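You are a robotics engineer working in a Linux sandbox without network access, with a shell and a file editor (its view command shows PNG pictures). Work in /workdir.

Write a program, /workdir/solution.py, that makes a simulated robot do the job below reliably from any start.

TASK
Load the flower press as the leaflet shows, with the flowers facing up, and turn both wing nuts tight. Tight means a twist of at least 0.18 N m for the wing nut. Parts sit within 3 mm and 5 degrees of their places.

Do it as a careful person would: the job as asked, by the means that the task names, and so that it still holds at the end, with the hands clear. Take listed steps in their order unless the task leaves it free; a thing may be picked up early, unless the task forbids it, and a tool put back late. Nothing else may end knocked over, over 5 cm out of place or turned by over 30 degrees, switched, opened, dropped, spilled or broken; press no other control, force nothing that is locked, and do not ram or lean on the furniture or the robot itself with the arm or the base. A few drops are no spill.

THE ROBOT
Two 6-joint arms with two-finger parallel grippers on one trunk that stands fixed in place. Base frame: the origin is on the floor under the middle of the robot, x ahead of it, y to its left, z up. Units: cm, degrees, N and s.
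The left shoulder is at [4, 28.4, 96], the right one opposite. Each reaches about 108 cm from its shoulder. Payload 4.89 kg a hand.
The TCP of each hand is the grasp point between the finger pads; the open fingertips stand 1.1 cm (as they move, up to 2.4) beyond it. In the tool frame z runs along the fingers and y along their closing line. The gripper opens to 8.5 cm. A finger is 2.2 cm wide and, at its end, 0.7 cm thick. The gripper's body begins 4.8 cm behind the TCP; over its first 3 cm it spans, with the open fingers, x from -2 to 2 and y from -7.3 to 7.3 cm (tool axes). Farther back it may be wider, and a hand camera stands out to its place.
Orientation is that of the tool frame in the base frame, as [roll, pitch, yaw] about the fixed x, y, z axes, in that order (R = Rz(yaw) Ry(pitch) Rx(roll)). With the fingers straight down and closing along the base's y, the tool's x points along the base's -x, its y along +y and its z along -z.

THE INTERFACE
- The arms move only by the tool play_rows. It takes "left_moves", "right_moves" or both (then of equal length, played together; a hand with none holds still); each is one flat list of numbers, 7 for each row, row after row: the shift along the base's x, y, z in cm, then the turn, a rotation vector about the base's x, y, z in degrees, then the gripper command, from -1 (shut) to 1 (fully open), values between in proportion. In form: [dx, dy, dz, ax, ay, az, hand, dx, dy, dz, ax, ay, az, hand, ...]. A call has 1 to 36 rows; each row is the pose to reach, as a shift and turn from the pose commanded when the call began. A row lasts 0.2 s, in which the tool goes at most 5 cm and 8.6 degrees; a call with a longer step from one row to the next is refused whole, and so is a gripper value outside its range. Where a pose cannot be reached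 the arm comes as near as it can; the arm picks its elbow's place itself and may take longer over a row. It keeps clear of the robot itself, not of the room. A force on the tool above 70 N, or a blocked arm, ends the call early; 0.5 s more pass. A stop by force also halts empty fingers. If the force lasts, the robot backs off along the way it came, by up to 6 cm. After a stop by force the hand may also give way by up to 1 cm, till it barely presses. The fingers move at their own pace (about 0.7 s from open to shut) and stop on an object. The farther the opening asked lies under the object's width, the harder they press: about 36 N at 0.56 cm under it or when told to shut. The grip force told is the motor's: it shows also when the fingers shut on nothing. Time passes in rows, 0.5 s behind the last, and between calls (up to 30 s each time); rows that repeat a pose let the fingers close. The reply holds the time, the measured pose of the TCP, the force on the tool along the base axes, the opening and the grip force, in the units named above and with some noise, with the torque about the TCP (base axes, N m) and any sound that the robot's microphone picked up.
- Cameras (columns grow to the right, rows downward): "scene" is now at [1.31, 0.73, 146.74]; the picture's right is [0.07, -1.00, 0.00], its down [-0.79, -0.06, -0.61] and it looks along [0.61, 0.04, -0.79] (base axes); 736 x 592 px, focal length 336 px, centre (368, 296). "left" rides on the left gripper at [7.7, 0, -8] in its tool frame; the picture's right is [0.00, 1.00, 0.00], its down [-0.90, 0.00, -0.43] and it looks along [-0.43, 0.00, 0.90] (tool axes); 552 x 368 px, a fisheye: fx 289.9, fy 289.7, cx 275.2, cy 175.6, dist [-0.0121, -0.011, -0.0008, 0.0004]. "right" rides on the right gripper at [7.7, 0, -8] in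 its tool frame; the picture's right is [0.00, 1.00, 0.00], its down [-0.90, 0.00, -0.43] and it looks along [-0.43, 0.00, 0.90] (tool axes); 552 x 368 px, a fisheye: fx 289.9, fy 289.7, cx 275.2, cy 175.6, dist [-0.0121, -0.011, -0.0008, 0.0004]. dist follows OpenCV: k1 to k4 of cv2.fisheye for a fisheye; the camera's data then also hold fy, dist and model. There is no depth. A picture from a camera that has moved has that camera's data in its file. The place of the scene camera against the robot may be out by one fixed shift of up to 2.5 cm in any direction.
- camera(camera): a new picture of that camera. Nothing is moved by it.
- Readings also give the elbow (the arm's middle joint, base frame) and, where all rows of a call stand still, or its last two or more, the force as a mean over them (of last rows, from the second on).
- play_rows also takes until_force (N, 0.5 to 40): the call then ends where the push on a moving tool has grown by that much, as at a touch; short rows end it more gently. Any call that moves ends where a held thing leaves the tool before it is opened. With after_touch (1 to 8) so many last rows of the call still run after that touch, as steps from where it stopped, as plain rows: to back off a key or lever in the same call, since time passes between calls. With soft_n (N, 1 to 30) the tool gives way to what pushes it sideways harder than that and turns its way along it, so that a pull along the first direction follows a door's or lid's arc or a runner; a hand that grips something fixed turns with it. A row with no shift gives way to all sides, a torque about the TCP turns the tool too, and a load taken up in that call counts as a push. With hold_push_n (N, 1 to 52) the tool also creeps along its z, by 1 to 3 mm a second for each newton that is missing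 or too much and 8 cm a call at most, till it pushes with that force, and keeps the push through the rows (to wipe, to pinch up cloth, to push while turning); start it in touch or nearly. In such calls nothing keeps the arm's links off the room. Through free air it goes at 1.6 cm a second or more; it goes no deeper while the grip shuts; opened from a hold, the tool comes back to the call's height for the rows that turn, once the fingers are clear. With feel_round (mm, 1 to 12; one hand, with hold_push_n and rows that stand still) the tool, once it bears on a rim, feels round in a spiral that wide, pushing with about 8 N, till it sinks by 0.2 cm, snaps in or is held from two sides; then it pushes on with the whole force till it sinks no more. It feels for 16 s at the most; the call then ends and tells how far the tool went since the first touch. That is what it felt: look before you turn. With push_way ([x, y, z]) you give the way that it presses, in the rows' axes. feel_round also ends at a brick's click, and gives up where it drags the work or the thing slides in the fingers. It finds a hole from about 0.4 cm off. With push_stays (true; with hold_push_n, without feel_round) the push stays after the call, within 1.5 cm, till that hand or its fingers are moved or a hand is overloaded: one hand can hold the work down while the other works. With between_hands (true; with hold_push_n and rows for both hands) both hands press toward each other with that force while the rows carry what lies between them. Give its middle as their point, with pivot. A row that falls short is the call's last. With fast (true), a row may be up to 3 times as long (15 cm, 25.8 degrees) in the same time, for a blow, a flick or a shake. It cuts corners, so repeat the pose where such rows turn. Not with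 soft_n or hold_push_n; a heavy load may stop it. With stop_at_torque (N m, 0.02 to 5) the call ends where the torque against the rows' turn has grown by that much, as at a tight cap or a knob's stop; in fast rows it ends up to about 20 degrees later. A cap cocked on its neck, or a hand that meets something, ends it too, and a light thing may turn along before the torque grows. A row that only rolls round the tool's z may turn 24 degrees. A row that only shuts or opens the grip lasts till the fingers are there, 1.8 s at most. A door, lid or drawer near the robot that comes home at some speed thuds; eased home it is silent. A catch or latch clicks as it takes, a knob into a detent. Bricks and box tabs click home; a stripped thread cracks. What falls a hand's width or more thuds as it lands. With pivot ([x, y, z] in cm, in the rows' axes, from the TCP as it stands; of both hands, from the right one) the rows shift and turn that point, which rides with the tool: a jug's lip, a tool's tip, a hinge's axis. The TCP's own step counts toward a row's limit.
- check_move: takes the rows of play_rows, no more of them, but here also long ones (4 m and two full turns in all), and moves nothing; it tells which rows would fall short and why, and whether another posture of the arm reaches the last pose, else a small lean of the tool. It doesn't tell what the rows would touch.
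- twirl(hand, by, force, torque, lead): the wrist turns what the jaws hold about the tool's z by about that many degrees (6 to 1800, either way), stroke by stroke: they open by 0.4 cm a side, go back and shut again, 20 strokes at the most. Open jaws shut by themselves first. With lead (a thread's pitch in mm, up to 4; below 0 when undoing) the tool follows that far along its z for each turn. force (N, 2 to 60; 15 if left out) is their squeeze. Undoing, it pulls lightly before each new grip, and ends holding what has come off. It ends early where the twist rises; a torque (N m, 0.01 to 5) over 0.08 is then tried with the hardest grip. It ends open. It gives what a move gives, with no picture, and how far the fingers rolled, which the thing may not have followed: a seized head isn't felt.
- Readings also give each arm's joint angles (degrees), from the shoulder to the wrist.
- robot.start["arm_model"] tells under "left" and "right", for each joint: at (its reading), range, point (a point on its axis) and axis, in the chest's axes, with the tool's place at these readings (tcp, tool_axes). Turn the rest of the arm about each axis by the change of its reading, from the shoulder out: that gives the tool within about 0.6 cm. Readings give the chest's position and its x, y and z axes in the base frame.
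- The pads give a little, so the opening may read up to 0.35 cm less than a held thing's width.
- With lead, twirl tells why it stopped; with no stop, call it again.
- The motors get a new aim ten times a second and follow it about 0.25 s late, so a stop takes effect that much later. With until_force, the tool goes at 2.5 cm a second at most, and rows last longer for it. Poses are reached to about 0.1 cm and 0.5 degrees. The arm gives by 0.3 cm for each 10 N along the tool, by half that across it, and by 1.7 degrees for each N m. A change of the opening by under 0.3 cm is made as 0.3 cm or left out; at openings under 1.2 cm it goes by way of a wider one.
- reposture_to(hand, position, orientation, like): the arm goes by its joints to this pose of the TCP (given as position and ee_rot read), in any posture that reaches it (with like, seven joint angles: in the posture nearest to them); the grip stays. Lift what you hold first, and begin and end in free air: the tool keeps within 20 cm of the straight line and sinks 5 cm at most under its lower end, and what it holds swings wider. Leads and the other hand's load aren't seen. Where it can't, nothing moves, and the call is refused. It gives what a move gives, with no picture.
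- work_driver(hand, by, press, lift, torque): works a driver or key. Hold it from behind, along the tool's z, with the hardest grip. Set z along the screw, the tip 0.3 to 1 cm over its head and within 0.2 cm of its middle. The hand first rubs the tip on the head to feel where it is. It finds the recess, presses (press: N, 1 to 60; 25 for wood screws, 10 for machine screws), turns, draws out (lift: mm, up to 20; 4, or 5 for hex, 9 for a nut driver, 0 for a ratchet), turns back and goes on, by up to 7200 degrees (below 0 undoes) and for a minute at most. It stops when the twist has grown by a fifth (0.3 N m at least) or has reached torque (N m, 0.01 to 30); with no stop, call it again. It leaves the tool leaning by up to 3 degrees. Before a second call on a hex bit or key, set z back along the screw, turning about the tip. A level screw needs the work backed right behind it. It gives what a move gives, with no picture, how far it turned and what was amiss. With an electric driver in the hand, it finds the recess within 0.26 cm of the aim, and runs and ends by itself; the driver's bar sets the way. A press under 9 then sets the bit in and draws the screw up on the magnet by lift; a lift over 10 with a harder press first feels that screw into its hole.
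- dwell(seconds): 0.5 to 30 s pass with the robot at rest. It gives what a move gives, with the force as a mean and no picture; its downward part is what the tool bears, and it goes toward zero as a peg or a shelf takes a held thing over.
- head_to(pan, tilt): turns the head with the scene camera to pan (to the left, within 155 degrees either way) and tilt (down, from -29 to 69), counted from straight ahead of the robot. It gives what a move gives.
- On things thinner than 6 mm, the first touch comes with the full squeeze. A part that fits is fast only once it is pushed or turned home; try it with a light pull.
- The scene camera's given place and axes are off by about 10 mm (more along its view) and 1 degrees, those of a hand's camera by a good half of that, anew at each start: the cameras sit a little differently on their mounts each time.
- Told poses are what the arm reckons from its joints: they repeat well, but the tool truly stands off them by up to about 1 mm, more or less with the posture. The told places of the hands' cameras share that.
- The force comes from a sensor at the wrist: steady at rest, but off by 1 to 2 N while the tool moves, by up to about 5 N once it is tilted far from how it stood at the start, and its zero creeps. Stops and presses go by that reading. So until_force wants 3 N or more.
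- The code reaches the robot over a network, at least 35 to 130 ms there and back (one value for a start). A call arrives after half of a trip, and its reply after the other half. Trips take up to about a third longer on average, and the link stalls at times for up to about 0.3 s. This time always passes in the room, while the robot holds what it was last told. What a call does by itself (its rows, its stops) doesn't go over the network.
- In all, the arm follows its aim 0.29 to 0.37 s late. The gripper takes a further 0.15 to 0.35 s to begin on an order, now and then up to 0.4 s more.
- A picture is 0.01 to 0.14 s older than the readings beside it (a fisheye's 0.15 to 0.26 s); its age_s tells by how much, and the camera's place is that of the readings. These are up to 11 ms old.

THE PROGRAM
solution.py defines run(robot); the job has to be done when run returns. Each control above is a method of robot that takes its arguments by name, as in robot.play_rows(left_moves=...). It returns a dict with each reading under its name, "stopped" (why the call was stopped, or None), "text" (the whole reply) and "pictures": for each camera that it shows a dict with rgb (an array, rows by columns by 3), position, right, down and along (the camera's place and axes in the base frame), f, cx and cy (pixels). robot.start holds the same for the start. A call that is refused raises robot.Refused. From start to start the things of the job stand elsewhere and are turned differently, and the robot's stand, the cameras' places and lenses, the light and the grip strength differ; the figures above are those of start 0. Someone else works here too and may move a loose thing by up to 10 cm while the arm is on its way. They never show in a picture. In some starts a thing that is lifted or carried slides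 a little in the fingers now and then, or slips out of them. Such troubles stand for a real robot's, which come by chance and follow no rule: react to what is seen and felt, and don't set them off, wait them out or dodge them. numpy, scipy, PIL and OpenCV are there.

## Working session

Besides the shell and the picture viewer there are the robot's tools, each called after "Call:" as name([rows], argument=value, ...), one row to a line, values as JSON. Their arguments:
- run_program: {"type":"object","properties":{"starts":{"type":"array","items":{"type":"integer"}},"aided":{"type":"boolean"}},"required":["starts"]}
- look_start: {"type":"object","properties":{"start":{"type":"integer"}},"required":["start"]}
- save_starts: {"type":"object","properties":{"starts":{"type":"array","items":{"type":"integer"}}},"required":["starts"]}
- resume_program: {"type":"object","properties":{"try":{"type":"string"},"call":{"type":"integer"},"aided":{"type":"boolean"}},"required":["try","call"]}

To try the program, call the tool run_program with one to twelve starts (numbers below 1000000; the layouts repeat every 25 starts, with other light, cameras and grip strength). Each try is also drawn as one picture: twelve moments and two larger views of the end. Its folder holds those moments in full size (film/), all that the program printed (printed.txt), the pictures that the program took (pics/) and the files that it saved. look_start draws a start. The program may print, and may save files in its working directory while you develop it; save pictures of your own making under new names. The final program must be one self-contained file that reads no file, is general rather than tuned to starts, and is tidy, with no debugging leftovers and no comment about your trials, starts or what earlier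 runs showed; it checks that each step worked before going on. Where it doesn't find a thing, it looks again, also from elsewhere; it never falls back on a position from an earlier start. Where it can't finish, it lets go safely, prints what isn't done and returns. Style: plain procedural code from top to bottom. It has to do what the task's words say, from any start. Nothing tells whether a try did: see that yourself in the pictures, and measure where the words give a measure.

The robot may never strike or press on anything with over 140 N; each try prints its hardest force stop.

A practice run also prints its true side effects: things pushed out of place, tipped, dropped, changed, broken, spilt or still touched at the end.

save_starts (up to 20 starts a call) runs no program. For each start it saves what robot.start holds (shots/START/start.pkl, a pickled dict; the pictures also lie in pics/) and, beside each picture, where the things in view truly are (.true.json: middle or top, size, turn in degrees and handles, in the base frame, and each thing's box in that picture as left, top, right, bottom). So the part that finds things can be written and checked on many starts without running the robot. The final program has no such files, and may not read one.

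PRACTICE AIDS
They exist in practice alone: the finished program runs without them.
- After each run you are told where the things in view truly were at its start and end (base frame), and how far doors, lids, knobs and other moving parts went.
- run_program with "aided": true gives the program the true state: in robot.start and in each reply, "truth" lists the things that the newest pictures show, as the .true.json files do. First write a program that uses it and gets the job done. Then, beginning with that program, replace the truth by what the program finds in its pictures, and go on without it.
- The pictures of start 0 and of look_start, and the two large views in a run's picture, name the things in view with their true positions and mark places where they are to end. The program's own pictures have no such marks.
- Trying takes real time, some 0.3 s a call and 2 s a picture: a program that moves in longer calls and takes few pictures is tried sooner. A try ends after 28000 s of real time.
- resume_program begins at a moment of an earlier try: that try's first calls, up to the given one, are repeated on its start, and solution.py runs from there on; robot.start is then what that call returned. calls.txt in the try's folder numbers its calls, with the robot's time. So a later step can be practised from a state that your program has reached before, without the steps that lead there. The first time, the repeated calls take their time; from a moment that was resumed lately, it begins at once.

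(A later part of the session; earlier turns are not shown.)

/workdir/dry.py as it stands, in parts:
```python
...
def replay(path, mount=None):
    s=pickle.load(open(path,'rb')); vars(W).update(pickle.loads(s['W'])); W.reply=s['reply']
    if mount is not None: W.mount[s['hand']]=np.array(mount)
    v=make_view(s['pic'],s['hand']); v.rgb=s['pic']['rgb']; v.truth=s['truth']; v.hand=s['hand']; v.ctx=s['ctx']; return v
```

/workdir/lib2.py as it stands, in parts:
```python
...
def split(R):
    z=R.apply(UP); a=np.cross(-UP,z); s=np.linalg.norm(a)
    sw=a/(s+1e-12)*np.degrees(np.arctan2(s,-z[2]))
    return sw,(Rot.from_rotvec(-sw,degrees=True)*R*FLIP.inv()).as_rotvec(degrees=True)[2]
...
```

```bash
cd /workdir && cat src/i_nuts.py src/z_run.py src/dev.py; cat dry.py t_o.py resume.py x_flat.py
```

```text
# ---------------------------------------------------------------- the wing nuts

WING_SPREAD, HUB_SPREAD, CLEAR_OF_WINGS = 2.0, 3.0, 4.8


def sight_nut(hand, nut):
    """Measures how a nut stands or lies from three sides; False if it is not near its place."""
    near = carried(nut.pose, Z * 0.8)
    views = look_round(hand, near, yaw_ahead(hand, near), (-110, 110, 0))
    centre = pinpoint(views, nut_spots, near)
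    if centre is None:
        return give_up_on(nut)
    pose, share = nut_pose(views, centre)
    if share < 0.6:
        return give_up_on(nut)
    nut.pose = pose
    if abs(underside(nut) - W.top) < 0.3:
        nut.pose = shift(Z * (W.top - underside(nut))) @ pose
    survey_obstacles()
    return True


def nut_in_hand(view, guess):
    """The held nut's pose and how well it matches; it can only have slid along the pads."""
    windows = nut_windows([view], carried(guess, Z * 0.8))
    slides = [shift(view.tool[:3, 0] * slide) @ guess for slide in np.arange(-0.8, 0.81, 0.04)]
    return max(((pose, nut_overlap(windows, pose)) for pose in slides), key=lambda found: found[1])


def wing_frame(wing):
    """A frame in the middle of a wing, with x toward its tip and z into its face; the nut's y is up."""
    along, across = np.array([0.447 * wing, 0, 0.894]), np.array([0.894 * wing, 0, -0.447])
    frame = shift(1.7 * along + 0.615 * across)
    frame[:3, :3] = np.array([along, np.cross(-Y, along), -Y]).T
    return frame


def over_floor(grasp, floor):
    """The grasp drawn back along the fingers as far as keeps their tips off the floor, and how far that is."""
    lowest = min(carried(grasp, fingers(width))[:, 2].min() for width in (WING_WIDTH, WING_SPREAD))
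    back = max(0.0, (floor + 0.06 - lowest) / -grasp[2, 2])
    return grasp @ shift(-Z * back), back


def wing_grasps(nut):
    """Grasps of a lying nut by a wing's edges, slanted so that it can be stood up: cost, hand and grasp."""
    plans = [(np.inf, None, None)]
    for slant, wing in product((20, 25, 15), SIDES):
        corner = nut.pose @ wing_frame(wing) @ shift((-0.6, 0, 0.25))
        grasp, back = over_floor(corner @ twist(-Y * slant) @ shift((1.1, 0, -tip(WING_WIDTH))), underside(nut))
        cost = abs(slant - 20) / 5 + 3 * back
        plans += [(cost + grip_cost(hand, nut, grasp, WING_SPREAD), hand, grasp) for hand in HANDS if back < 0.5]
    return plans


def hub_grasp(nut, yaw, tilt=0.0):
    """The tool's pose for a grip from above on two flats of a standing nut's hub."""
    return nut.pose @ shift(Z * (0.28 + abs(sind(tilt)))) @ down(yaw, tilt) @ shift(-Z * tip(HUB_FLATS))


def hub_grasps(nut):
    """Grasps of a standing nut's hub beside the wings: cost, hand and the heading against the wings."""
    return [(grip_cost(hand, nut, hub_grasp(nut, yaw), HUB_SPREAD) + wrist_cost(hand, hub_grasp(nut, yaw)), hand, yaw)
            for hand, yaw in product(HANDS, (-22.5, 22.5, 157.5, 202.5))]


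def plan_standing(nut):
    """The best way to take a lying nut and set it on its hub: cost, hand, grasp and goal."""
    best = np.inf, None, None, None
    places = free_places("nut", [twist(Z * yaw) @ twist(X * 22) for yaw in range(0, 360, 30)], but=nut)
    for cost, hand, grasp in sorted(wing_grasps(nut), key=lambda plan: plan[0]):
        cost += hand != W.worker
        if cost < best[0] - 0.5:
            there, goal = best_place(hand, nut, inv(grasp) @ nut.pose, places, WING_SPREAD)
            best = cheapest([best, (cost + there, hand, grasp, goal)])
    return best


def plan_shifting(nut):
    """The best way to take a nut from above, to bring it to a freer place: cost, hand, grasp, opening, width."""
    plans = []
    for hand, wing, yaw, tilt in product(HANDS, SIDES, (0, 180), (0, -12, 12)):
        if tilt_of(nut.pose) < 15:
            grasp, spread, width = hub_grasp(nut, yaw + 22.5 * wing, tilt), HUB_SPREAD, HUB_FLATS
        else:
            middle = nut.pose @ wing_frame(wing)
            grasp = level(place(middle), yaw_of(middle)) @ shift((0.6, 0, -0.45)) @ down(yaw, tilt) @ shift(-Z * tip(WING_WIDTH))
            grasp, spread, width = over_floor(grasp, underside(nut))[0], WING_SPREAD, WING_WIDTH
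            grasp = grasp if middle[2, 3] > carried(grasp, Z * tip(WING_WIDTH))[2] else None
        if grasp is not None:
            cost = abs(tilt) / 6 + (hand != W.worker) + max(0, 1 + underside(nut) - carried(nut.pose, (1.3 * wing, 0, 1.2))[2])
            plans.append((cost + grip_cost(hand, nut, grasp, spread, 4), hand, grasp, spread, width))
    return cheapest(plans + [(np.inf,) + (None,) * 4])


def plan_turning(hand, side):
    """The easiest half turn, and a little more, for a hand over a bolt: cost and the heading at its end."""
    poses = [shift(bolt(side, BOLT_TOP + 2.6)) @ down(yaw) for yaw in range(0, 360, 10)]
    costs = np.array([strain_at(hand, pose) + wrist_cost(hand, pose) for pose in poses] * 2)
    wrists = [np.nan if posture(hand, pose) is None else posture(hand, pose)[0][5] for pose in poses] * 2
    return cheapest((costs[low:low + 21].max() if np.abs(np.diff(wrists[low:low + 21])).max() < 90 else np.inf, 10 * low)
                    for low in range(36))


def plan_threading(nut, side):
    """The best way to bring a standing nut to a bolt: cost, hand and the grasp's heading against the wings."""
    there = {hand: plan_turning(hand, side)[0] + (hand != W.worker) for hand in HANDS}
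    return cheapest((cost + there[hand], hand, yaw) for cost, hand, yaw in hub_grasps(nut))


def turn_about(hand, axis, angle, lead=0.0, **options):
    """Turns the hand about a vertical axis, sinking by the lead for each clockwise turn."""
    steps = np.linspace(0, angle, int(abs(angle) / (24 if "fast" in options else 8)) + 2)[1:]
    return play(hand, [shift(Z * lead * step / 360) @ about(axis, step) @ W.aim[hand] for step in steps], **options)


def upward_force(hand):
    play(hand, [W.aim[hand]], rest=2)
    return W.reply[hand + "_force"][2]


def ease_off(hand):
    """Lets the arm stand where it is without pushing or pulling."""
    move(hand, shift(Z * (measured(hand)[2, 3] - W.aim[hand][2, 3])) @ W.aim[hand])


def thread_nut(hand, side, yaw):
    """Sets the held nut on a bolt and turns it till a light pull shows that the thread has caught."""
    low = plan_turning(hand, side)[1]
    for aside in tries_round(0.2):
        line_up(hand, level(aside + (side * BOLT_X, 0, BOLT_TOP + 0.5), low + 185 - yaw - yaw_of(W.base)))
        free = upward_force(hand)
        if lift(hand, -1.1, step=0.1, until_force=4):
            axis = place(measured(hand) @ W.held.grip)
            turn_about(hand, axis, -185, hold_push_n=5)
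            ease_off(hand)
            lift(hand, 0.35, step=0.1)
            if upward_force(hand) < free - 1.8:
                lift(hand, -0.35, step=0.1)
                wings = yaw_of(measured(hand) @ W.held.grip) - yaw_of(W.base)
                W.nuts[side] = SimpleNamespace(hand=hand, wings=wings, turned=185.0)
                W.base = shift((axis - bolt(side, 0)) * (0.5, 0.5, 0)) @ W.base
                W.held, W.spread = None, CLEAR_OF_WINGS
                let_go(hand, Z * 2)
                survey_obstacles()
                return
        lift(hand, 2.5, step=1.0)
    raise Trouble("the nut's thread does not catch")


def start_nut(side):
    """One go at getting a nut onto a bolt's thread; False if it only got nearer."""
    nut = find_small("nut")
    hand = getattr(nut, "hand", None) or nearer_hand(place(nut.pose))
    if not sight_nut(hand, nut):
        return False
    standing = tilt_of(nut.pose) < 15
    plan = plan_threading(nut, side) if standing else plan_standing(nut)
    shifting = plan[0] > 9
    plan = cheapest([plan, plan_shifting(nut)]) if shifting else plan
    if np.isinf(plan[0]):
        give_up_on(nut)
        raise Trouble("the nut is out of reach")
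    nut.hand = plan[1]
    if nut.hand != hand:
        return False
    if len(plan) == 5:
        take(hand, nut, *plan[2:])
        set_down(hand)
    elif not standing:
        grasp, goal = plan[2:]
        take(hand, nut, grasp, WING_SPREAD, WING_WIDTH, approach=-grasp[:3, 2])
        set_down(hand, goal, retreat=Z * 0.7 - 2.5 * (goal @ inv(nut.grip))[:3, 2])
        nut.pose = shift(place(goal) * (1, 1, 0) + Z * W.top)
    else:
        take(hand, nut, hub_grasp(nut, plan[2]), HUB_SPREAD, HUB_FLATS)
        thread_nut(hand, side, plan[2])
        return True
    return False


def pinch_wings(side, low):
    """Grips a fitted nut by the faces of its wings, as far back as the turning range allows; gives the room to turn."""
    nut = W.nuts[side]
    room = 15 + (yaw_of(W.base) + nut.wings - low - 15) % 180
    hub = max(BOLT_TOP - 0.1 - PITCH * nut.turned / 360, stack_height() + WASHER[2]) + HUB_HEIGHT
    pose = shift(bolt(side, hub + 0.2 + tip(WING_THICK))) @ down(low + room)
    if norm(place(pose) - place(W.aim[nut.hand])) > 3:
        travel(nut.hand, shift(Z * 3) @ pose, CLEAR_OF_WINGS)
        settle(nut.hand, shift(Z * 2) @ pose)
    else:
        turn_about(nut.hand, place(W.aim[nut.hand]), (low + room - swing_and_yaw(W.aim[nut.hand])[1] + 60) % 360 - 60, fast=True)
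    if move(nut.hand, pose, step=0.4, until_force=6):
        raise Trouble("the fingers met something at the nut")
    free = W.reply[nut.hand + "_ft_torque"][2]
    set_opening(nut.hand, 0.0)
    if not holding(nut.hand, WING_THICK + 0.2, 0.35):
        raise Trouble("the fingers did not get hold of the wings")
    return room, free


def turn_nut(side, angle, **options):
    """Turns a pinched nut clockwise and keeps count; True if its twist ended that early."""
    nut = W.nuts[side]
    before = swing_and_yaw(measured(nut.hand))[1]
    try:
        return turn_about(nut.hand, place(W.aim[nut.hand]), -angle, PITCH, **options)
    finally:
        turned = (before - swing_and_yaw(measured(nut.hand))[1] + 60) % 360 - 60
        nut.wings, nut.turned = nut.wings - turned, nut.turned + turned


def run_down(side):
    """Turns a nut down its thread, half a turn at a time, till it bears on its washer."""
    hand = W.nuts[side].hand
    low = plan_turning(hand, side)[1]
    for _ in range(18):
        room, _ = pinch_wings(side, low)
        stopped = turn_nut(side, room, stop_at_torque=0.1)
        set_opening(hand, CLEAR_OF_WINGS)
        if stopped:
            lift(hand, 4)
            return True
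    raise Trouble("the nut does not come down on its washer")


def tighten(side):
    """Turns a nut in small steps, pressing the press down so that it can't turn along, till the twist is reached."""
    hand = W.nuts[side].hand
    sight_base(hand)
    low = plan_turning(hand, side)[1]
    for _ in range(6):
        room, free = pinch_wings(side, low)
        play(hand, [W.aim[hand]], rest=6, hold_push_n=20)
        twists = []
        while room > 0 and max(twists, default=0) < TIGHT and opening(hand) < 0.85:
            step = 5 if twists[-1:] > [0.12] or not twists else 8
            turn_nut(side, step, rest=4, hold_push_n=20)
            twists.append(W.reply[hand + "_ft_torque"][2] - free)
            room -= step
        ease_off(hand)
        set_opening(hand, CLEAR_OF_WINGS)
        if max(twists, default=0) > TIGHT * (0.75 if room > 0 else 1):
            lift(hand, 4)
            return True
    raise Trouble("the nut does not get tight")


# ---------------------------------------------------------------- the job

def begin(robot):
    W.robot, W.reply = robot, robot.start
    W.arm = {hand: learn_arm(hand) for hand in HANDS}
    W.aim = {hand: measured(hand) for hand in HANDS}
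    W.width = {hand: FULL_OPEN for hand in HANDS}
    W.mount = {hand: np.zeros(6) for hand in HANDS}
    W.worker, W.held, W.spread = "right", None, FULL_OPEN
    W.top, W.base, W.astray = 75.0, None, False
    W.loose, W.racks, W.pegs = [], [], []
    W.stack, W.way, W.washers, W.nuts = [], 0, [], {}
    W.missed, W.duds = [], []
    W.obstacles = [box(np.eye(4), (400, 400, W.top + 26))]


def recover():
    """After a step has gone wrong: puts down what is still held and takes the hand clear."""
    hand, thing = W.worker, W.held
    if thing is not None and holding(hand, thing.width):
        with suppress(Trouble):
            lift(hand, 4)
        with suppress(Trouble):
            set_down(hand)
    if W.held is not None:
        thing.lost = True
        thing.grip = inv(measured(hand)) @ level(place(measured(hand)) * (1, 1, 0) + Z * W.top, yaw_of(measured(hand) @ thing.grip))
    with suppress(Trouble):
        ease_off(hand)
        let_go(hand)
        if W.astray:
            search_base(hand)


def persist(step, argument, goes=14):
    """Repeats a step till it says that it is done."""
    reason = "it got no further"
    for _ in range(goes):
        try:
            if step(argument):
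                return
        except Trouble as trouble:
            reason = str(trouble)
            print("Trying again:", reason)
            recover()
    raise Trouble(reason)


def run(robot):
    begin(robot)
    steps = [(f"loading layer {count} ({kind})", load_layer, kind) for count, kind in enumerate(ORDER, 1)]
    steps += [("fitting a washer", fit_washer, side) for side in SIDES]
    for side in SIDES:
        steps += [("starting a nut", start_nut, side), ("running a nut down", run_down, side)]
    steps += [("tightening a nut", tighten, side) for side in (1, -1, 1)]
    try:
        survey()
        while steps:
            persist(*steps[0][1:])
            steps.pop(0)
    except Trouble as trouble:
        print(f"Stopped: {trouble}. Not done: {', '.join(name for name, _, _ in steps)}.")
    for hand in HANDS:
        with suppress(Trouble):
            park(hand)


# ==== DEV HARNESS ====
import pickle, functools, time, copy
D = SimpleNamespace(n=0, truth={}, ctx=[], calls=0, step=0, skip=0, last=99)
def _r(a, n=2): return np.round(np.asarray(a, float), n).tolist()
def _pose(p): return f"{_r(place(p))} y{yaw_of(p):.2f} t{tilt_of(p):.1f}"
def log(*a): print(f"[{D.calls} p{D.n}]", *a)
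def state(): return {k: v for k, v in vars(W).items() if k not in ('robot', 'reply')}
class Spy:
    def __init__(s, robot): s.r = robot; s.start = robot.start; s.Refused = robot.Refused
    def __getattr__(s, name):
        def call(**kw):
            t0 = time.time(); r = getattr(s.r, name)(**kw); D.calls += 1
            open('trace.txt', 'a').write(f"{D.calls} {time.time() - t0:.1f}s {r.get('clock')} {'/'.join(D.ctx[-2:])} {[(k, len(v) // 7 if k.endswith('moves') else v) for k, v in kw.items()]} " + ' '.join(f"{r.get(W.worker + '_' + k)}" for k in ('position', 'ee_rot', 'force', 'ft_torque', 'gripper_width', 'gripper_force')) + f" {(r.get('stopped') or '')[:60]}\n")
            if 'truth' in r: D.truth = r['truth']
            if r.get('stopped') and 'asked' not in r['stopped']: log('STOP', r['stopped'][:160])
            for l in r.get('text', '').split('\n'):
                if 'out of reach' in l or 'sound' in l or 'heard' in l: log('NOTE', l[:200])
            if name == 'camera':
                D.n += 1
                pickle.dump(dict(pic=r['pictures'][kw['camera']], hand=kw['camera'], reply={k: v for k, v in W.reply.items() if k not in ('pictures', 'truth')},
                                 truth=r.get('truth'), ctx=list(D.ctx), W=pickle.dumps(state())), open(f'p{D.n:03d}.pkl', 'wb'))
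            return r
        return call
def near(name, p):
    c = [t for t in D.truth if name in t['name']]
    if not c: return 'no truth'
    t = min(c, key=lambda t: norm(np.array(t['centre']) - p)); return f"T{t['centre']} y{t['yaw']} t{t['tilt']}"
def wrap(name, show=None):
    f = globals().get(name)
    if f is None: return
    @functools.wraps(f)
    def g(*a, **k):
        D.ctx.append(name)
        try: r = f(*a, **k)
        finally: D.ctx.pop()
        if show:
            m = show(r, *a, **k)
            if m: log(name, m)
        return r
    globals()[name] = g
def tn(k): return {'plate': 'press plate', 'nut': 'wing nut'}.get(k, k)
wrap('survey', lambda r: f"{[(c.kind, _r(place(c.pose)[:2], 1)) for c in W.loose]} base {_pose(W.base)}")
wrap('calibrate', lambda r, h: f"{h} top {r:.2f} mount {_r(W.mount[h])}")
wrap('sight_card', lambda r, h, c, g: f"{h} {c.kind} {r} {_pose(c.pose)} {near(tn(c.kind), place(c.pose))}")
wrap('search_card', lambda r, c: f"{c.kind} {_pose(c.pose)}")
wrap('fit_base', lambda r, v, p, *a: None if a else f"{_pose(r[0])} q{r[1]:.2f} {near('press base', place(p))}")
_cg = check_grip
def check_grip(v):
    g = W.held.grip; _cg(v); r = W.held.grip
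    log('check_grip', f"{W.held.kind} d{_r(place(r) - place(g))} {_r(turn_of(r @ inv(g)), 1)} world {_pose(v.tool @ r)} {near(tn(W.held.kind), place(v.tool))}")
wrap('take', lambda r, h, t, *a, **k: f"{h} {t.kind} w{opening(h)} f{W.reply[h + '_gripper_force']} tilt {tilt_of(W.aim[h]):.0f} q{_r(W.reply[h + '_joint angles'], 0)}")
wrap('find_small', lambda r, k: f"{[(c.kind, _r(place(c.pose), 1)) for c in W.loose]}")
wrap('sight_washer', lambda r, h, c, y: f"{h} {r} {_pose(c.pose)} {near('washer', place(c.pose))}")
wrap('nut_pose', lambda r, v, c: f"{_pose(r[0])} mid{_r(carried(r[0], Z * .94))} roll {np.degrees(np.arcsin(r[0][2, 0])):.0f} q{r[1]:.2f} {near('wing nut', c)}")
wrap('nut_in_hand', lambda r, *a: f"q{r[1]:.2f}")
wrap('plan_standing', lambda r, n: f"{r[0]:.1f} {r[1]}" + ('' if r[3] is None else f" goal {_pose(r[3])}"))
wrap('plan_shifting', lambda r, n: f"{r[0]:.1f} {r[1]}")
wrap('plan_threading', lambda r, n, s: f"{r}")
wrap('upward_force', lambda r, h: f"{r} z{measured(h)[2, 3]:.2f} nut {_pose(measured(h) @ W.held.grip)}")
wrap('thread_washer', lambda r, h, *a: f"done {near('washer', place(measured(h)))}")
wrap('turn_nut', lambda r, s, a, **k: f"{s} {r} turned {W.nuts[s].turned:.0f} T{W.reply[W.worker + '_ft_torque'][2]} w{opening(W.worker)} {_r(place(measured(W.worker)))}" + (f" {near('wing nut', bolt(s, 6))} {near('press base', bolt(s, 6))}" if D.truth else ''))
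wrap('pinch_wings', lambda r, s, l: None if 'tighten' not in D.ctx else f"room {r[0]:.0f} free {r[1]}")
for _n in ('sight_base', 'thread_card', 'confirm_card', 'measure_base', 'sight_nut', 'thread_nut', 'set_down'): wrap(_n)
wrap('recover', lambda r: 'recovered')
for _n in ('load_layer', 'fit_washer', 'start_nut', 'run_down', 'tighten'): wrap(_n, lambda r, k: f"{k} -> {r} at {W.reply.get('clock')}")
_persist = persist
def persist(step, argument, **k):
    D.step += 1
    if D.step < D.skip: return
    pickle.dump(state(), open(f'w{D.step:02d}_{D.calls:04d}_{step.__name__}.pkl', 'wb'))
    _persist(step, argument, **k)
    if D.step >= D.last: raise Trouble('end of test')
_run = run
def run(robot):
    t0 = time.time()
    try: _run(Spy(robot))
    finally:
        log('real time', round(time.time() - t0), 'cpu', round(time.process_time()))
"""Dry run: perfect kinematics, vision answers with the belief."""
import pickle,json,time,sys,os
exec(open('final.py').read())
class Fake:
    def __init__(s,st): s.start=st; s.rows=0; s.calls=0; s.state={k:v for k,v in st.items() if k!='pictures'}
    def play_rows(s,**kw):
        for h in HANDS:
            if h+'_moves' in kw:
                r=np.array(kw[h+'_moves']).reshape(-1,7); p=W.aim[h]; q=shift(place(p)+r[-1,:3])@twist(r[-1,3:6])@axes(p)
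                prev=np.zeros(7)
                for x in r:
                    assert norm(x[:3]-prev[:3])<=5.001*(3 if kw.get('fast') else 1),(x,prev)
                    a=norm(turn_of(twist(x[3:6])@twist(-prev[3:6]))); assert a<=8.601*(3 if kw.get('fast') else 1) or (a<=24 and norm(x[:3]-prev[:3])<.05),(a,x,prev); prev=x
                s.state[h+'_position']=place(q).tolist(); s.state[h+'_ee_rot']=Rotation.from_matrix(q[:3,:3]).as_euler('xyz',degrees=True).tolist()
                s.state[h+'_gripper_width']=(r[-1,6]+1)*4.25; s.rows+=len(r)
        s.calls+=1
        return dict(s.state,stopped=None,text='')
def layout(s):
    st=pickle.load(open(f'shots/{s}/start.pkl','rb')); th={}
    for c in ['scene','left','right']:
        for t in json.load(open(f'shots/{s}/pics/000_{c}.true.json'))['things']: th[(t['name'],tuple(t['centre']))]=t
    begin(Fake(st)); th=list(th.values())
    pl=[t for t in th if t['name']=='press plate'][0]; B=level((*pl['centre'][:2],75),pl['yaw'])@shift((-26.5,4.1,0))
    cards=[SimpleNamespace(kind=k,pose=B@shift((x,y,1)),merit=1) for k,x,y in [('plain',-26.5,-12.5),('pink',-26.5,-4.1),('plain',-26.5,4.3),('yellow',-26.5,12.7),('plate',26.5,-4.1),('blue',26.5,4.3),('plain',26.5,12.7)]]
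    b=[t for t in th if t['name']=='press base'][0]
    return th,B,cards,level((*b['centre'][:2],75),b['yaw'])
def replay(path, mount=None):
    s=pickle.load(open(path,'rb')); vars(W).update(pickle.loads(s['W'])); W.reply=s['reply']
    if mount is not None: W.mount[s['hand']]=np.array(mount)
    v=make_view(s['pic'],s['hand']); v.rgb=s['pic']['rgb']; v.truth=s['truth']; v.hand=s['hand']; v.ctx=s['ctx']; return v
exec(open('dry.py').read())
import glob
ims=[]
for a in sys.argv[1:]:
    run,n=a.split(':'); f=glob.glob(f'runs/*_start{run}/p{int(n):03d}.pkl'); f=sorted(f)[-1]; v=replay(f); K=1.5
    im=cv2.resize(v.rgb[...,::-1],None,fx=K,fy=K,interpolation=cv2.INTER_CUBIC)
    def draw(p,o):
        e=crossings(v,p,o,0.12)
        for a,b in zip(project(v,carried(p,e.points)),e.pixels):
            cv2.circle(im,tuple(int(t) for t in (b+.5)*K),1,(0,0,255),-1); cv2.circle(im,tuple(int(t) for t in (a+.5)*K),1,(0,255,0),-1)
    p,q=base_near(v,W.base); print(a,'base',place(p).round(2),round(yaw_of(p),2),q,place(W.base).round(2))
    v.covers=[] if W.held is None else [box(v.tool @ W.held.grip @ shift(-Z * 0.2), size_of(W.held.kind) + 0.4)]
    if W.stack: draw(p,top_outline); v.covers+=[box(p, (*BLOTTER[:2] + .4, stack_height() - 0.05))]
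    draw(p,base_outline); v.covers=[]
    if W.held is not None and W.held.kind in ORDER:
        check_grip(v); draw(v.tool@W.held.grip,card_outline(W.held.kind))
    ims.append(im)
while len(ims)%2: ims.append(ims[0]*0)
cv2.imwrite('m.png',np.vstack([np.hstack(ims[i:i+2]) for i in range(0,len(ims),2)]))
"""resume.py RUN STEP [LAST] [extra.py]: builds solution.py that goes on from that step of that run."""
import sys,glob,base64,os,pickle
d=sorted(glob.glob(f'runs/{sys.argv[1]}*'))[0]; f=glob.glob(f'{d}/w{int(sys.argv[2]):02d}_*.pkl')[0]; calls=int(os.path.basename(f).split('_')[1])
last=int(sys.argv[3]) if len(sys.argv)>3 else 99
open('extra.py','w').write(f'''
import base64
D.skip, D.last, D.calls = {int(sys.argv[2])}, {last}, {calls}
def begin(robot):
    vars(W).update(pickle.loads(base64.b64decode({base64.b64encode(open(f,'rb').read())!r})))
    W.robot, W.reply = robot, robot.start
    survey_obstacles()
def survey(): pass
'''+(open(sys.argv[4]).read() if len(sys.argv)>4 else ''))
os.system('./build.sh extra.py'); print('try',os.path.basename(d),'call',calls)
def tr(name): return [t for t in D.truth if t['name']==name]
def rd(h,m=''): log(m,_r(place(measured(h))),W.reply[h+'_force'],opening(h),W.reply[h+'_gripper_force'],[(t['centre'],t['tilt']) for t in tr('washer')][:1])
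def _run(robot):
    begin(robot); D.truth=robot.start['truth']; h='right'
    pl=tr('press plate')[0]; W.board=level((*pl['centre'][:2],75),pl['yaw'])@shift((-26.5,4.1,0))
    b=tr('press base')[0]; W.base=level((*b['centre'][:2],75),b['yaw']); survey_obstacles()
    at=carried(W.board,(22.5,-12,.8))
    def touch(p,width):
        g=level((*p[:2],75),0)@down(0)@shift(-Z*tip(width))
        travel(h,shift(Z*1.5)@g,width); settle(h,shift(Z*.6)@g); move(h,shift(-Z*.6)@g,step=0.1,until_force=4)
        z=measured(h)[2,3]-tip(opening(h)); log('touch',width,round(z,3)); lift(h,2); return z
    spot=carried(W.board,(12,-12,0)); z0=touch(spot,2.2)
    def attempt(c,zt,width,ask,yaw=0,name='washer',spread=None,tilt=0):
        g=level((*c[:2],zt),yaw)@down(0,tilt)@shift(-Z*tip(width))
        travel(h,shift(Z*2.5)@g,spread or width+.8); settle(h,shift(Z*.3)@g); settle(h,g); z=measured(h)[2,3]; set_opening(h,ask)
        m=f"tips {z-tip(width)-z0:.2f} ask {ask} -> w{opening(h)} f{W.reply[h+'_gripper_force']} rise {measured(h)[2,3]-z:.2f} F{W.reply[h+'_force'][2]}"
        try:
            lift(h,0.8); look(h); t=min(tr(name),key=lambda t:norm(np.array(t['centre'])-c)); log(m,'| lifted',opening(h),W.reply[h+'_gripper_force'],t['centre'],t['tilt']); lift(h,-0.75)
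        except Trouble as e: log(m,e)
        set_opening(h,spread or width+1); lift(h,2); look(h)
        return np.array(min(tr(name),key=lambda t:norm(np.array(t['centre'])-c))['centre'])
    by=yaw_of(W.board)
    for x,inside,rel,out in ((22.5,.25,22.5,.05),(30.5,.25,0,.05)):
      try:
        w=SimpleNamespace(kind='washer',pose=level(carried(W.board,(x,-12,.8)),by+90+rel),lost=False)
        take(h,w,w.pose@washer_grip(0),3.2,2.2)
        for k in range(3): move(h,shift(X*12+Z*6)@W.aim[h],step=5,rest=0); move(h,shift(-X*12-Z*6)@W.aim[h],step=5,rest=0)
        p=carried(W.board,(x-12,-17+inside,0)); set_down(h,level(p,by+90)); look(h); t=min(tr('washer'),key=lambda t:norm(np.array(t['centre'])-p)); log(t,carried(inv(W.board),t['centre']))
        attempt(carried(W.board,(x-12,-17-1.1-out,0)),z0-.45,2.2,1.4,by+90)
      except Trouble as e: log(e); W.held=None; set_opening(h,3.2); lift(h,3)
    card=SimpleNamespace(kind='blue',pose=W.board@shift((26.5,4.3,1)),lost=False)
    take(h,card,card.pose@card_grip(card,180),7.2,5.4); c=carried(W.board,(14,-7,0)); set_down(h,W.board@shift((14,-7,0))@twist(Z*90))
    for d,ask in ((0.1,4.6),(0.03,4.6),(0.03,5.2),(-0.03,5.25)): c=attempt(c,z0+d,5.4,ask,yaw_of(W.board)+90,'blue flower blotter',6.4)
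```

```bash
cd /workdir && cat > t_m.py <<'E'
exec(open('dry.py').read())
import glob
ims=[]
for a in sys.argv[1:]:
    run,n=a.split(':'); f=sorted(glob.glob(f'runs/*_start{run}/p{int(n):03d}.pkl'))[-1]; v=replay(f); K=1.5
    im=v.rgb[...,::-1].copy(); m=np.isnan(v.tint[...,0]).astype(np.uint8)
    im=cv2.resize(np.clip(im.astype(float)*1.3+10,0,255).astype(np.uint8),None,fx=K,fy=K,interpolation=cv2.INTER_CUBIC); m=cv2.resize(m,None,fx=K,fy=K,interpolation=cv2.INTER_NEAREST)
    cv2.drawContours(im,cv2.findContours(m,cv2.RETR_LIST,cv2.CHAIN_APPROX_NONE)[0],-1,(0,0,255),1)
    ims.append(im)
while len(ims)%2: ims.append(ims[0]*0)
cv2.imwrite('m.png',np.vstack([np.hstack(ims[i:i+2]) for i in range(0,len(ims),2)]))
E
python t_m.py 106:36 100:20 103:29 102:46; grep -h check_grip runs/032_start10[0236]/printed.txt | cut -c1-170 | head -70
```

```text
[52 p20] check_grip pink d[0.05, -0.04, -0.58] [-0.0, -3.6, 0.4] world [74.06, 7.85, 84.71] y-17.37 t3.5 T[74.1, 7.8, 84.4] y-17.0 t0
[57 p21] check_grip pink d[-0.01, -0.02, 0.03] [-0.2, -1.0, 0.2] world [68.29, 9.62, 80.17] y73.14 t1.0 T[68.2, 9.6, 80.0] y74.0 t3
[71 p24] check_grip plain d[0.07, 0.01, -0.08] [-0.0, -0.2, 0.3] world [74.19, 7.89, 84.15] y163.39 t0.4 T[74.2, 7.8, 84.4] y164.0 t0
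[76 p25] check_grip plain d[-0.02, -0.02, -0.01] [-0.0, 0.1, 0.1] world [68.27, 9.71, 80.28] y73.03 t0.4 T[68.2, 9.6, 80.5] y73.0 t0
[91 p28] check_grip blue d[-0.0, -0.0, 0.0] [-0.0, -0.2, -0.1] world [74.24, 7.81, 84.06] y-16.58 t0.3 T[74.2, 7.8, 84.2] y-17.0 t0
[95 p29] check_grip blue d[0.01, 0.0, -0.05] [0.0, 0.3, 0.1] world [68.19, 9.61, 80.31] y73.35 t0.3 T[68.2, 9.6, 80.4] y73.0 t0
[110 p32] check_grip plain d[0.04, 0.01, -0.14] [-0.0, -0.1, -0.1] world [74.14, 7.81, 84.22] y-16.64 t0.4 T[74.1, 7.7, 84.4] y-16.0 t0
[115 p33] check_grip plain d[-0.02, -0.09, -0.32] [-0.1, -2.2, 0.6] world [68.28, 9.69, 80.57] y72.82 t2.1 T[68.1, 9.7, 80.4] y74.0 t1
[129 p36] check_grip yellow d[0.07, 0.01, -0.06] [-0.0, -0.2, 0.0] world [74.22, 7.77, 84.18] y-16.63 t0.2 T[74.2, 7.7, 84.4] y-16.0 t0
[133 p37] check_grip yellow d[-0.03, -0.0, 0.01] [-0.0, 0.2, 0.1] world [68.23, 9.73, 80.26] y72.95 t0.1 T[68.2, 9.7, 80.5] y73.0 t0
[147 p40] check_grip plain d[0.09, 0.02, -0.02] [-0.0, 0.1, -0.1] world [76.53, 7.18, 83.15] y-16.40 t16.2 T[76.5, 7.1, 83.4] y-16.0 t16
[151 p41] check_grip plain d[-0.01, -0.02, -0.01] [0.0, -0.1, 0.1] world [68.25, 9.68, 80.33] y73.13 t0.3 T[68.2, 9.7, 80.5] y74.0 t1
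[166 p44] check_grip plate d[-0.03, -0.0, -0.08] [-0.0, 0.0, -0.0] world [74.32, 7.86, 83.78] y-16.49 t0.3 T[74.3, 7.8, 84.4] y-17.0 t1
[170 p45] check_grip plate d[0.19, -0.0, -0.04] [-0.0, -0.6, 0.0] world [68.14, 9.39, 80.31] y73.38 t0.6 T[68.2, 9.6, 80.9] y73.0 t0
[188 p50] check_grip washer d[-0.05, 0.01, 0.0] [0.0, 0.1, -0.0] world [73.25, 8.08, 83.75] y-16.30 t0.3 T[73.2, 8.1, 83.8] y-84.0 t0
[219 p59] check_grip washer d[-0.05, 0.01, 0.0] [0.0, 0.1, -0.0] world [73.33, 8.06, 83.74] y-16.50 t0.1 T[73.2, 8.1, 83.8] y-84.0 t0
[243 p65] check_grip nut d[-0.0, 0.0, 0.0] [0.0, -0.0, 0.0] world [73.24, 8.04, 83.01] y140.90 t0.2 T[73.2, 8.1, 84.0] y-39.0 t0
[52 p20] check_grip pink d[0.03, -0.03, -0.07] [-0.0, -0.2, 0.2] world [81.34, -5.0, 84.13] y-69.80 t0.3 T[81.4, -5.0, 84.2] y-69.0 t0
[56 p21] check_grip pink d[-0.0, 0.01, -0.05] [-0.0, -0.1, -0.1] world [79.22, 0.94, 80.28] y20.30 t0.2 T[79.2, 1.0, 80.4] y21.0 t0
[70 p24] check_grip plain d[0.03, -0.02, -0.07] [-0.0, -0.2, -0.1] world [81.33, -5.05, 84.14] y-69.24 t0.2 T[81.4, -5.1, 84.3] y-69.0 t0
[74 p25] check_grip plain d[0.01, 0.01, -0.07] [-0.0, 0.2, -0.0] world [79.22, 0.92, 80.31] y20.09 t0.3 T[79.2, 1.0, 80.4] y20.0 t1
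[89 p28] check_grip blue d[0.04, -0.03, 0.01] [-0.0, -0.0, 0.1] world [81.35, -5.0, 84.07] y-69.65 t0.2 T[81.4, -5.0, 84.3] y-69.0 t0
[96 p29] check_grip blue d[-0.02, -0.0, 0.0] [-0.0, -0.5, -0.0] world [77.13, 6.85, 84.08] y110.09 t0.4 T[77.1, 6.9, 84.3] y110.0 t0
[100 p30] check_grip blue d[0.01, 0.01, -0.11] [-0.0, 0.0, 0.1] world [79.26, 0.83, 80.32] y20.38 t0.2 T[79.3, 0.9, 80.5] y21.0 t0
[116 p33] check_grip plain d[0.03, -0.02, -0.06] [-0.0, -0.2, -0.1] world [81.35, -5.08, 84.17] y-69.87 t0.2 T[81.4, -5.1, 84.3] y-70.0 t1
[120 p34] check_grip plain d[0.01, 0.01, -0.07] [-0.0, 0.0, 0.1] world [79.29, 0.91, 80.37] y20.06 t0.1 T[79.3, 1.0, 80.4] y20.0 t0
[135 p37] check_grip yellow d[0.01, -0.02, -0.06] [-0.0, -0.6, 0.1] world [81.42, -5.04, 84.13] y-69.41 t0.7 T[81.4, -5.1, 84.3] y-69.0 t0
[139 p38] check_grip yellow d[-0.02, 0.01, -0.02] [-0.0, 0.3, 0.0] world [79.29, 0.94, 80.29] y20.29 t0.5 T[79.3, 1.0, 80.4] y21.0 t1
[170 p42] check_grip plain d[0.02, -0.03, -0.07] [0.0, -0.3, -0.1] world [77.11, 6.87, 84.14] y110.72 t0.3 T[77.0, 6.9, 84.2] y111.0 t0
[174 p43] check_grip plain d[0.04, 0.01, -0.05] [-0.0, 0.3, 0.2] world [79.25, 0.9, 80.27] y20.46 t0.2 T[79.3, 0.9, 80.3] y21.0 t0
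[189 p46] check_grip plate d[0.24, -0.03, -0.05] [0.0, -1.1, 0.0] world [81.4, -4.79, 83.72] y-69.54 t0.7 T[81.5, -5.0, 84.3] y-69.0 t0
[195 p47] check_grip plate d[-0.27, -0.0, 0.04] [0.0, -0.7, -0.0] world [77.08, 6.83, 83.65] y109.97 t1.3 T[77.1, 6.8, 84.3] y110.0 t1
[200 p48] check_grip plate d[0.08, 0.01, 0.05] [-0.0, 0.1, 0.0] world [79.21, 0.83, 80.18] y20.16 t0.2 T[79.3, 0.9, 80.9] y20.0 t1
[218 p53] check_grip washer d[-0.0, -0.03, 0.0] [-0.0, 0.0, 0.0] world [77.43, 5.77, 83.78] y110.10 t0.3 T[77.4, 5.8, 83.9] y43.0 t0
[239 p58] check_grip washer d[-0.05, -0.02, -0.01] [0.0, 0.0, 0.0] world [77.19, 6.46, 83.77] y110.45 t13.9 T[77.2, 6.4, 83.9] y43.0 t14
[246 p59] check_grip washer d[0.06, -0.01, 0.02] [0.0, 0.0, 0.0] world [81.26, -4.61, 83.79] y-69.48 t13.8 T[81.3, -4.6, 83.9] y-137.0 t14
[288 p68] check_grip nut d[0.04, -0.0, 0.0] [-0.0, 0.0, 0.0] world [81.08, -4.03, 83.07] y-92.40 t0.1 T[81.1, -4.1, 84.0] y-92.0 t0
[52 p20] check_grip pink d[0.05, 0.01, -0.13] [-0.0, -0.5, 0.2] world [63.41, 5.47, 84.21] y-23.97 t0.5 T[63.4, 5.5, 84.4] y-24.0 t0
[57 p21] check_grip pink d[-0.0, -0.04, -0.05] [-0.0, 0.0, 0.0] world [68.98, 2.79, 80.34] y66.49 t0.3 T[69.0, 2.7, 80.5] y67.0 t1
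[72 p24] check_grip plain d[0.01, 0.01, -0.09] [-0.0, -0.6, 0.1] world [63.25, 5.31, 84.14] y-23.92 t0.6 T[63.2, 5.3, 84.4] y-24.0 t0
[77 p25] check_grip plain d[0.0, -0.03, -0.11] [-0.0, 0.2, 0.1] world [69.05, 2.8, 80.4] y66.41 t0.2 T[69.1, 2.7, 80.5] y67.0 t0
[91 p28] check_grip blue d[0.02, -0.02, -0.07] [-0.0, -0.2, -0.0] world [74.77, 0.28, 84.13] y-23.89 t0.2 T[74.9, 0.3, 84.3] y-24.0 t0
[95 p29] check_grip blue d[0.05, 0.1, -0.48] [0.0, -3.4, -0.7] world [68.88, 2.8, 80.77] y67.02 t3.2 T[69.0, 2.8, 80.5] y66.0 t1
[98 p30] check_grip blue d[-0.04, -0.1, 0.48] [-0.0, 3.4, 0.7] world [74.74, 0.26, 84.18] y-23.49 t0.1 T[74.8, 0.2, 84.4] y-23.0 t0
[102 p31] check_grip blue d[0.06, 0.05, -0.28] [0.0, -1.8, -0.2] world [68.95, 2.8, 80.56] y66.54 t2.1 T[69.1, 2.9, 80.5] y66.0 t0
[116 p34] check_grip plain d[0.03, 0.01, -0.06] [-0.0, -0.4, 0.1] world [63.33, 5.22, 84.13] y-23.92 t0.5 T[63.3, 5.2, 84.3] y-24.0 t0
[121 p35] check_grip plain d[0.01, -0.03, -0.11] [-0.0, 0.3, 0.1] world [69.06, 2.77, 80.42] y66.51 t0.2 T[69.1, 2.7, 80.5] y67.0 t0
[136 p38] check_grip yellow d[0.03, 0.03, -0.06] [-0.0, -1.0, 0.2] world [63.25, 5.34, 84.13] y-23.97 t1.0 T[63.2, 5.4, 84.3] y-24.0 t0
[142 p39] check_grip yellow d[0.01, -0.05, -0.28] [-0.0, -1.0, -0.0] world [69.03, 2.73, 80.52] y66.44 t1.3 T[69.1, 2.7, 80.5] y67.0 t0
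[156 p42] check_grip plain d[0.05, -0.02, 0.12] [-0.1, 0.0, -0.3] world [74.73, 0.19, 83.67] y-23.49 t16.1 T[74.8, 0.2, 83.9] y-23.0 t16
[161 p43] check_grip plain d[0.02, 0.02, 0.02] [-0.0, 0.0, -0.0] world [69.03, 2.8, 80.22] y66.55 t0.4 T[69.1, 2.8, 80.4] y67.0 t0
[176 p46] check_grip plate d[0.21, -0.03, 0.02] [0.0, -1.1, -0.2] world [74.57, 0.22, 83.72] y-23.79 t1.0 T[74.8, 0.1, 84.3] y-24.0 t0
[182 p47] check_grip plate d[-0.25, 0.01, 0.06] [-0.0, -0.4, 0.0] world [74.79, 0.2, 83.65] y-23.40 t1.0 T[74.8, 0.2, 84.3] y-23.0 t1
[186 p48] check_grip plate d[0.05, 0.01, -0.02] [0.0, -0.3, 0.0] world [68.99, 2.78, 80.25] y66.18 t0.2 T[69.0, 2.8, 80.9] y66.0 t1
[204 p53] check_grip washer d[-0.09, -0.02, 0.0] [0.0, 0.1, -0.0] world [73.95, 0.63, 83.76] y-24.00 t0.8 T[73.9, 0.6, 83.9] y-46.0 t0
[235 p62] check_grip washer d[-0.1, -0.01, 0.0] [0.0, 0.1, -0.0] world [73.95, 0.65, 83.76] y-23.80 t0.6 T[73.9, 0.7, 84.0] y-46.0 t0
[242 p63] check_grip washer d[0.04, 0.02, 0.0] [-0.0, 0.0, 0.0] world [64.12, 4.95, 83.8] y156.20 t0.3 T[64.2, 4.9, 84.0] y134.0 t0
[249 p64] check_grip washer d[-0.01, 0.0, 0.0] [0.0, 0.0, -0.0] world [64.16, 4.93, 83.75] y156.70 t0.2 T[64.3, 4.9, 84.0] y134.0 t1
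[255 p65] check_grip washer d[-0.0, 0.0, 0.0] [-0.0, 0.0, 0.0] world [64.13, 4.91, 83.74] y156.70 t0.2 T[64.2, 4.9, 83.9] y134.0 t1
[261 p66] check_grip washer d[-0.0, 0.0, 0.0] [0.0, 0.0, 0.0] world [64.09, 4.89, 83.76] y156.70 t0.2 T[64.2, 4.9, 84.0] y134.0 t1
[331 p81] check_grip nut d[-0.0, 0.0, 0.0] [0.0, -0.0, -0.0] world [73.9, 0.65, 83.08] y-1.10 t0.3 T[73.9, 0.6, 84.0] y179.0 t0
[59 p22] check_grip pink d[0.05, -0.01, 0.29] [-0.0, 1.7, 0.1] world [73.69, 8.14, 83.75] y-119.62 t1.5 T[73.7, 8.1, 84.0] y-119.0 t2
[64 p23] check_grip pink d[0.0, 0.02, -0.0] [0.0, 0.2, 0.0] world [76.75, 13.61, 80.2] y150.37 t0.1 T[76.7, 13.6, 80.4] y151.0 t0
[79 p26] check_grip plain d[-0.0, 0.02, -0.55] [0.0, -4.0, -0.3] world [73.6, 8.1, 84.58] y-119.50 t3.7 T[73.6, 8.1, 84.4] y-120.0 t0
[86 p27] check_grip plain d[0.01, -0.02, 0.09] [0.0, 1.8, 0.1] world [76.76, 13.62, 80.14] y150.67 t1.9 T[76.8, 13.6, 80.1] y151.0 t4
[101 p30] check_grip blue d[0.07, 0.01, 0.03] [0.0, -0.4, 0.2] world [73.64, 8.16, 83.9] y-119.54 t7.6 T[73.6, 8.1, 84.1] y-119.0 t8
[106 p31] check_grip blue d[0.02, 0.0, -0.02] [-0.0, 0.2, -0.1] world [76.69, 13.65, 80.28] y-29.47 t0.2 T[76.7, 13.6, 80.5] y-29.0 t1
[138 p36] check_grip plain d[-0.03, -0.01, -0.25] [0.0, -2.0, -0.1] world [73.56, 8.12, 84.28] y60.75 t1.7 T[73.6, 8.1, 84.3] y61.0 t0
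[143 p37] check_grip plain d[0.01, 0.02, -0.14] [0.0, -0.6, -0.0] world [76.76, 13.59, 80.31] y-29.63 t0.6 T[76.8, 13.6, 80.3] y-30.0 t2
[158 p40] check_grip yellow d[0.05, 0.0, -0.4] [-0.0, -2.8, 0.1] world [73.77, 8.16, 84.42] y-119.72 t2.5 T[73.7, 8.2, 84.4] y-120.0 t0
```

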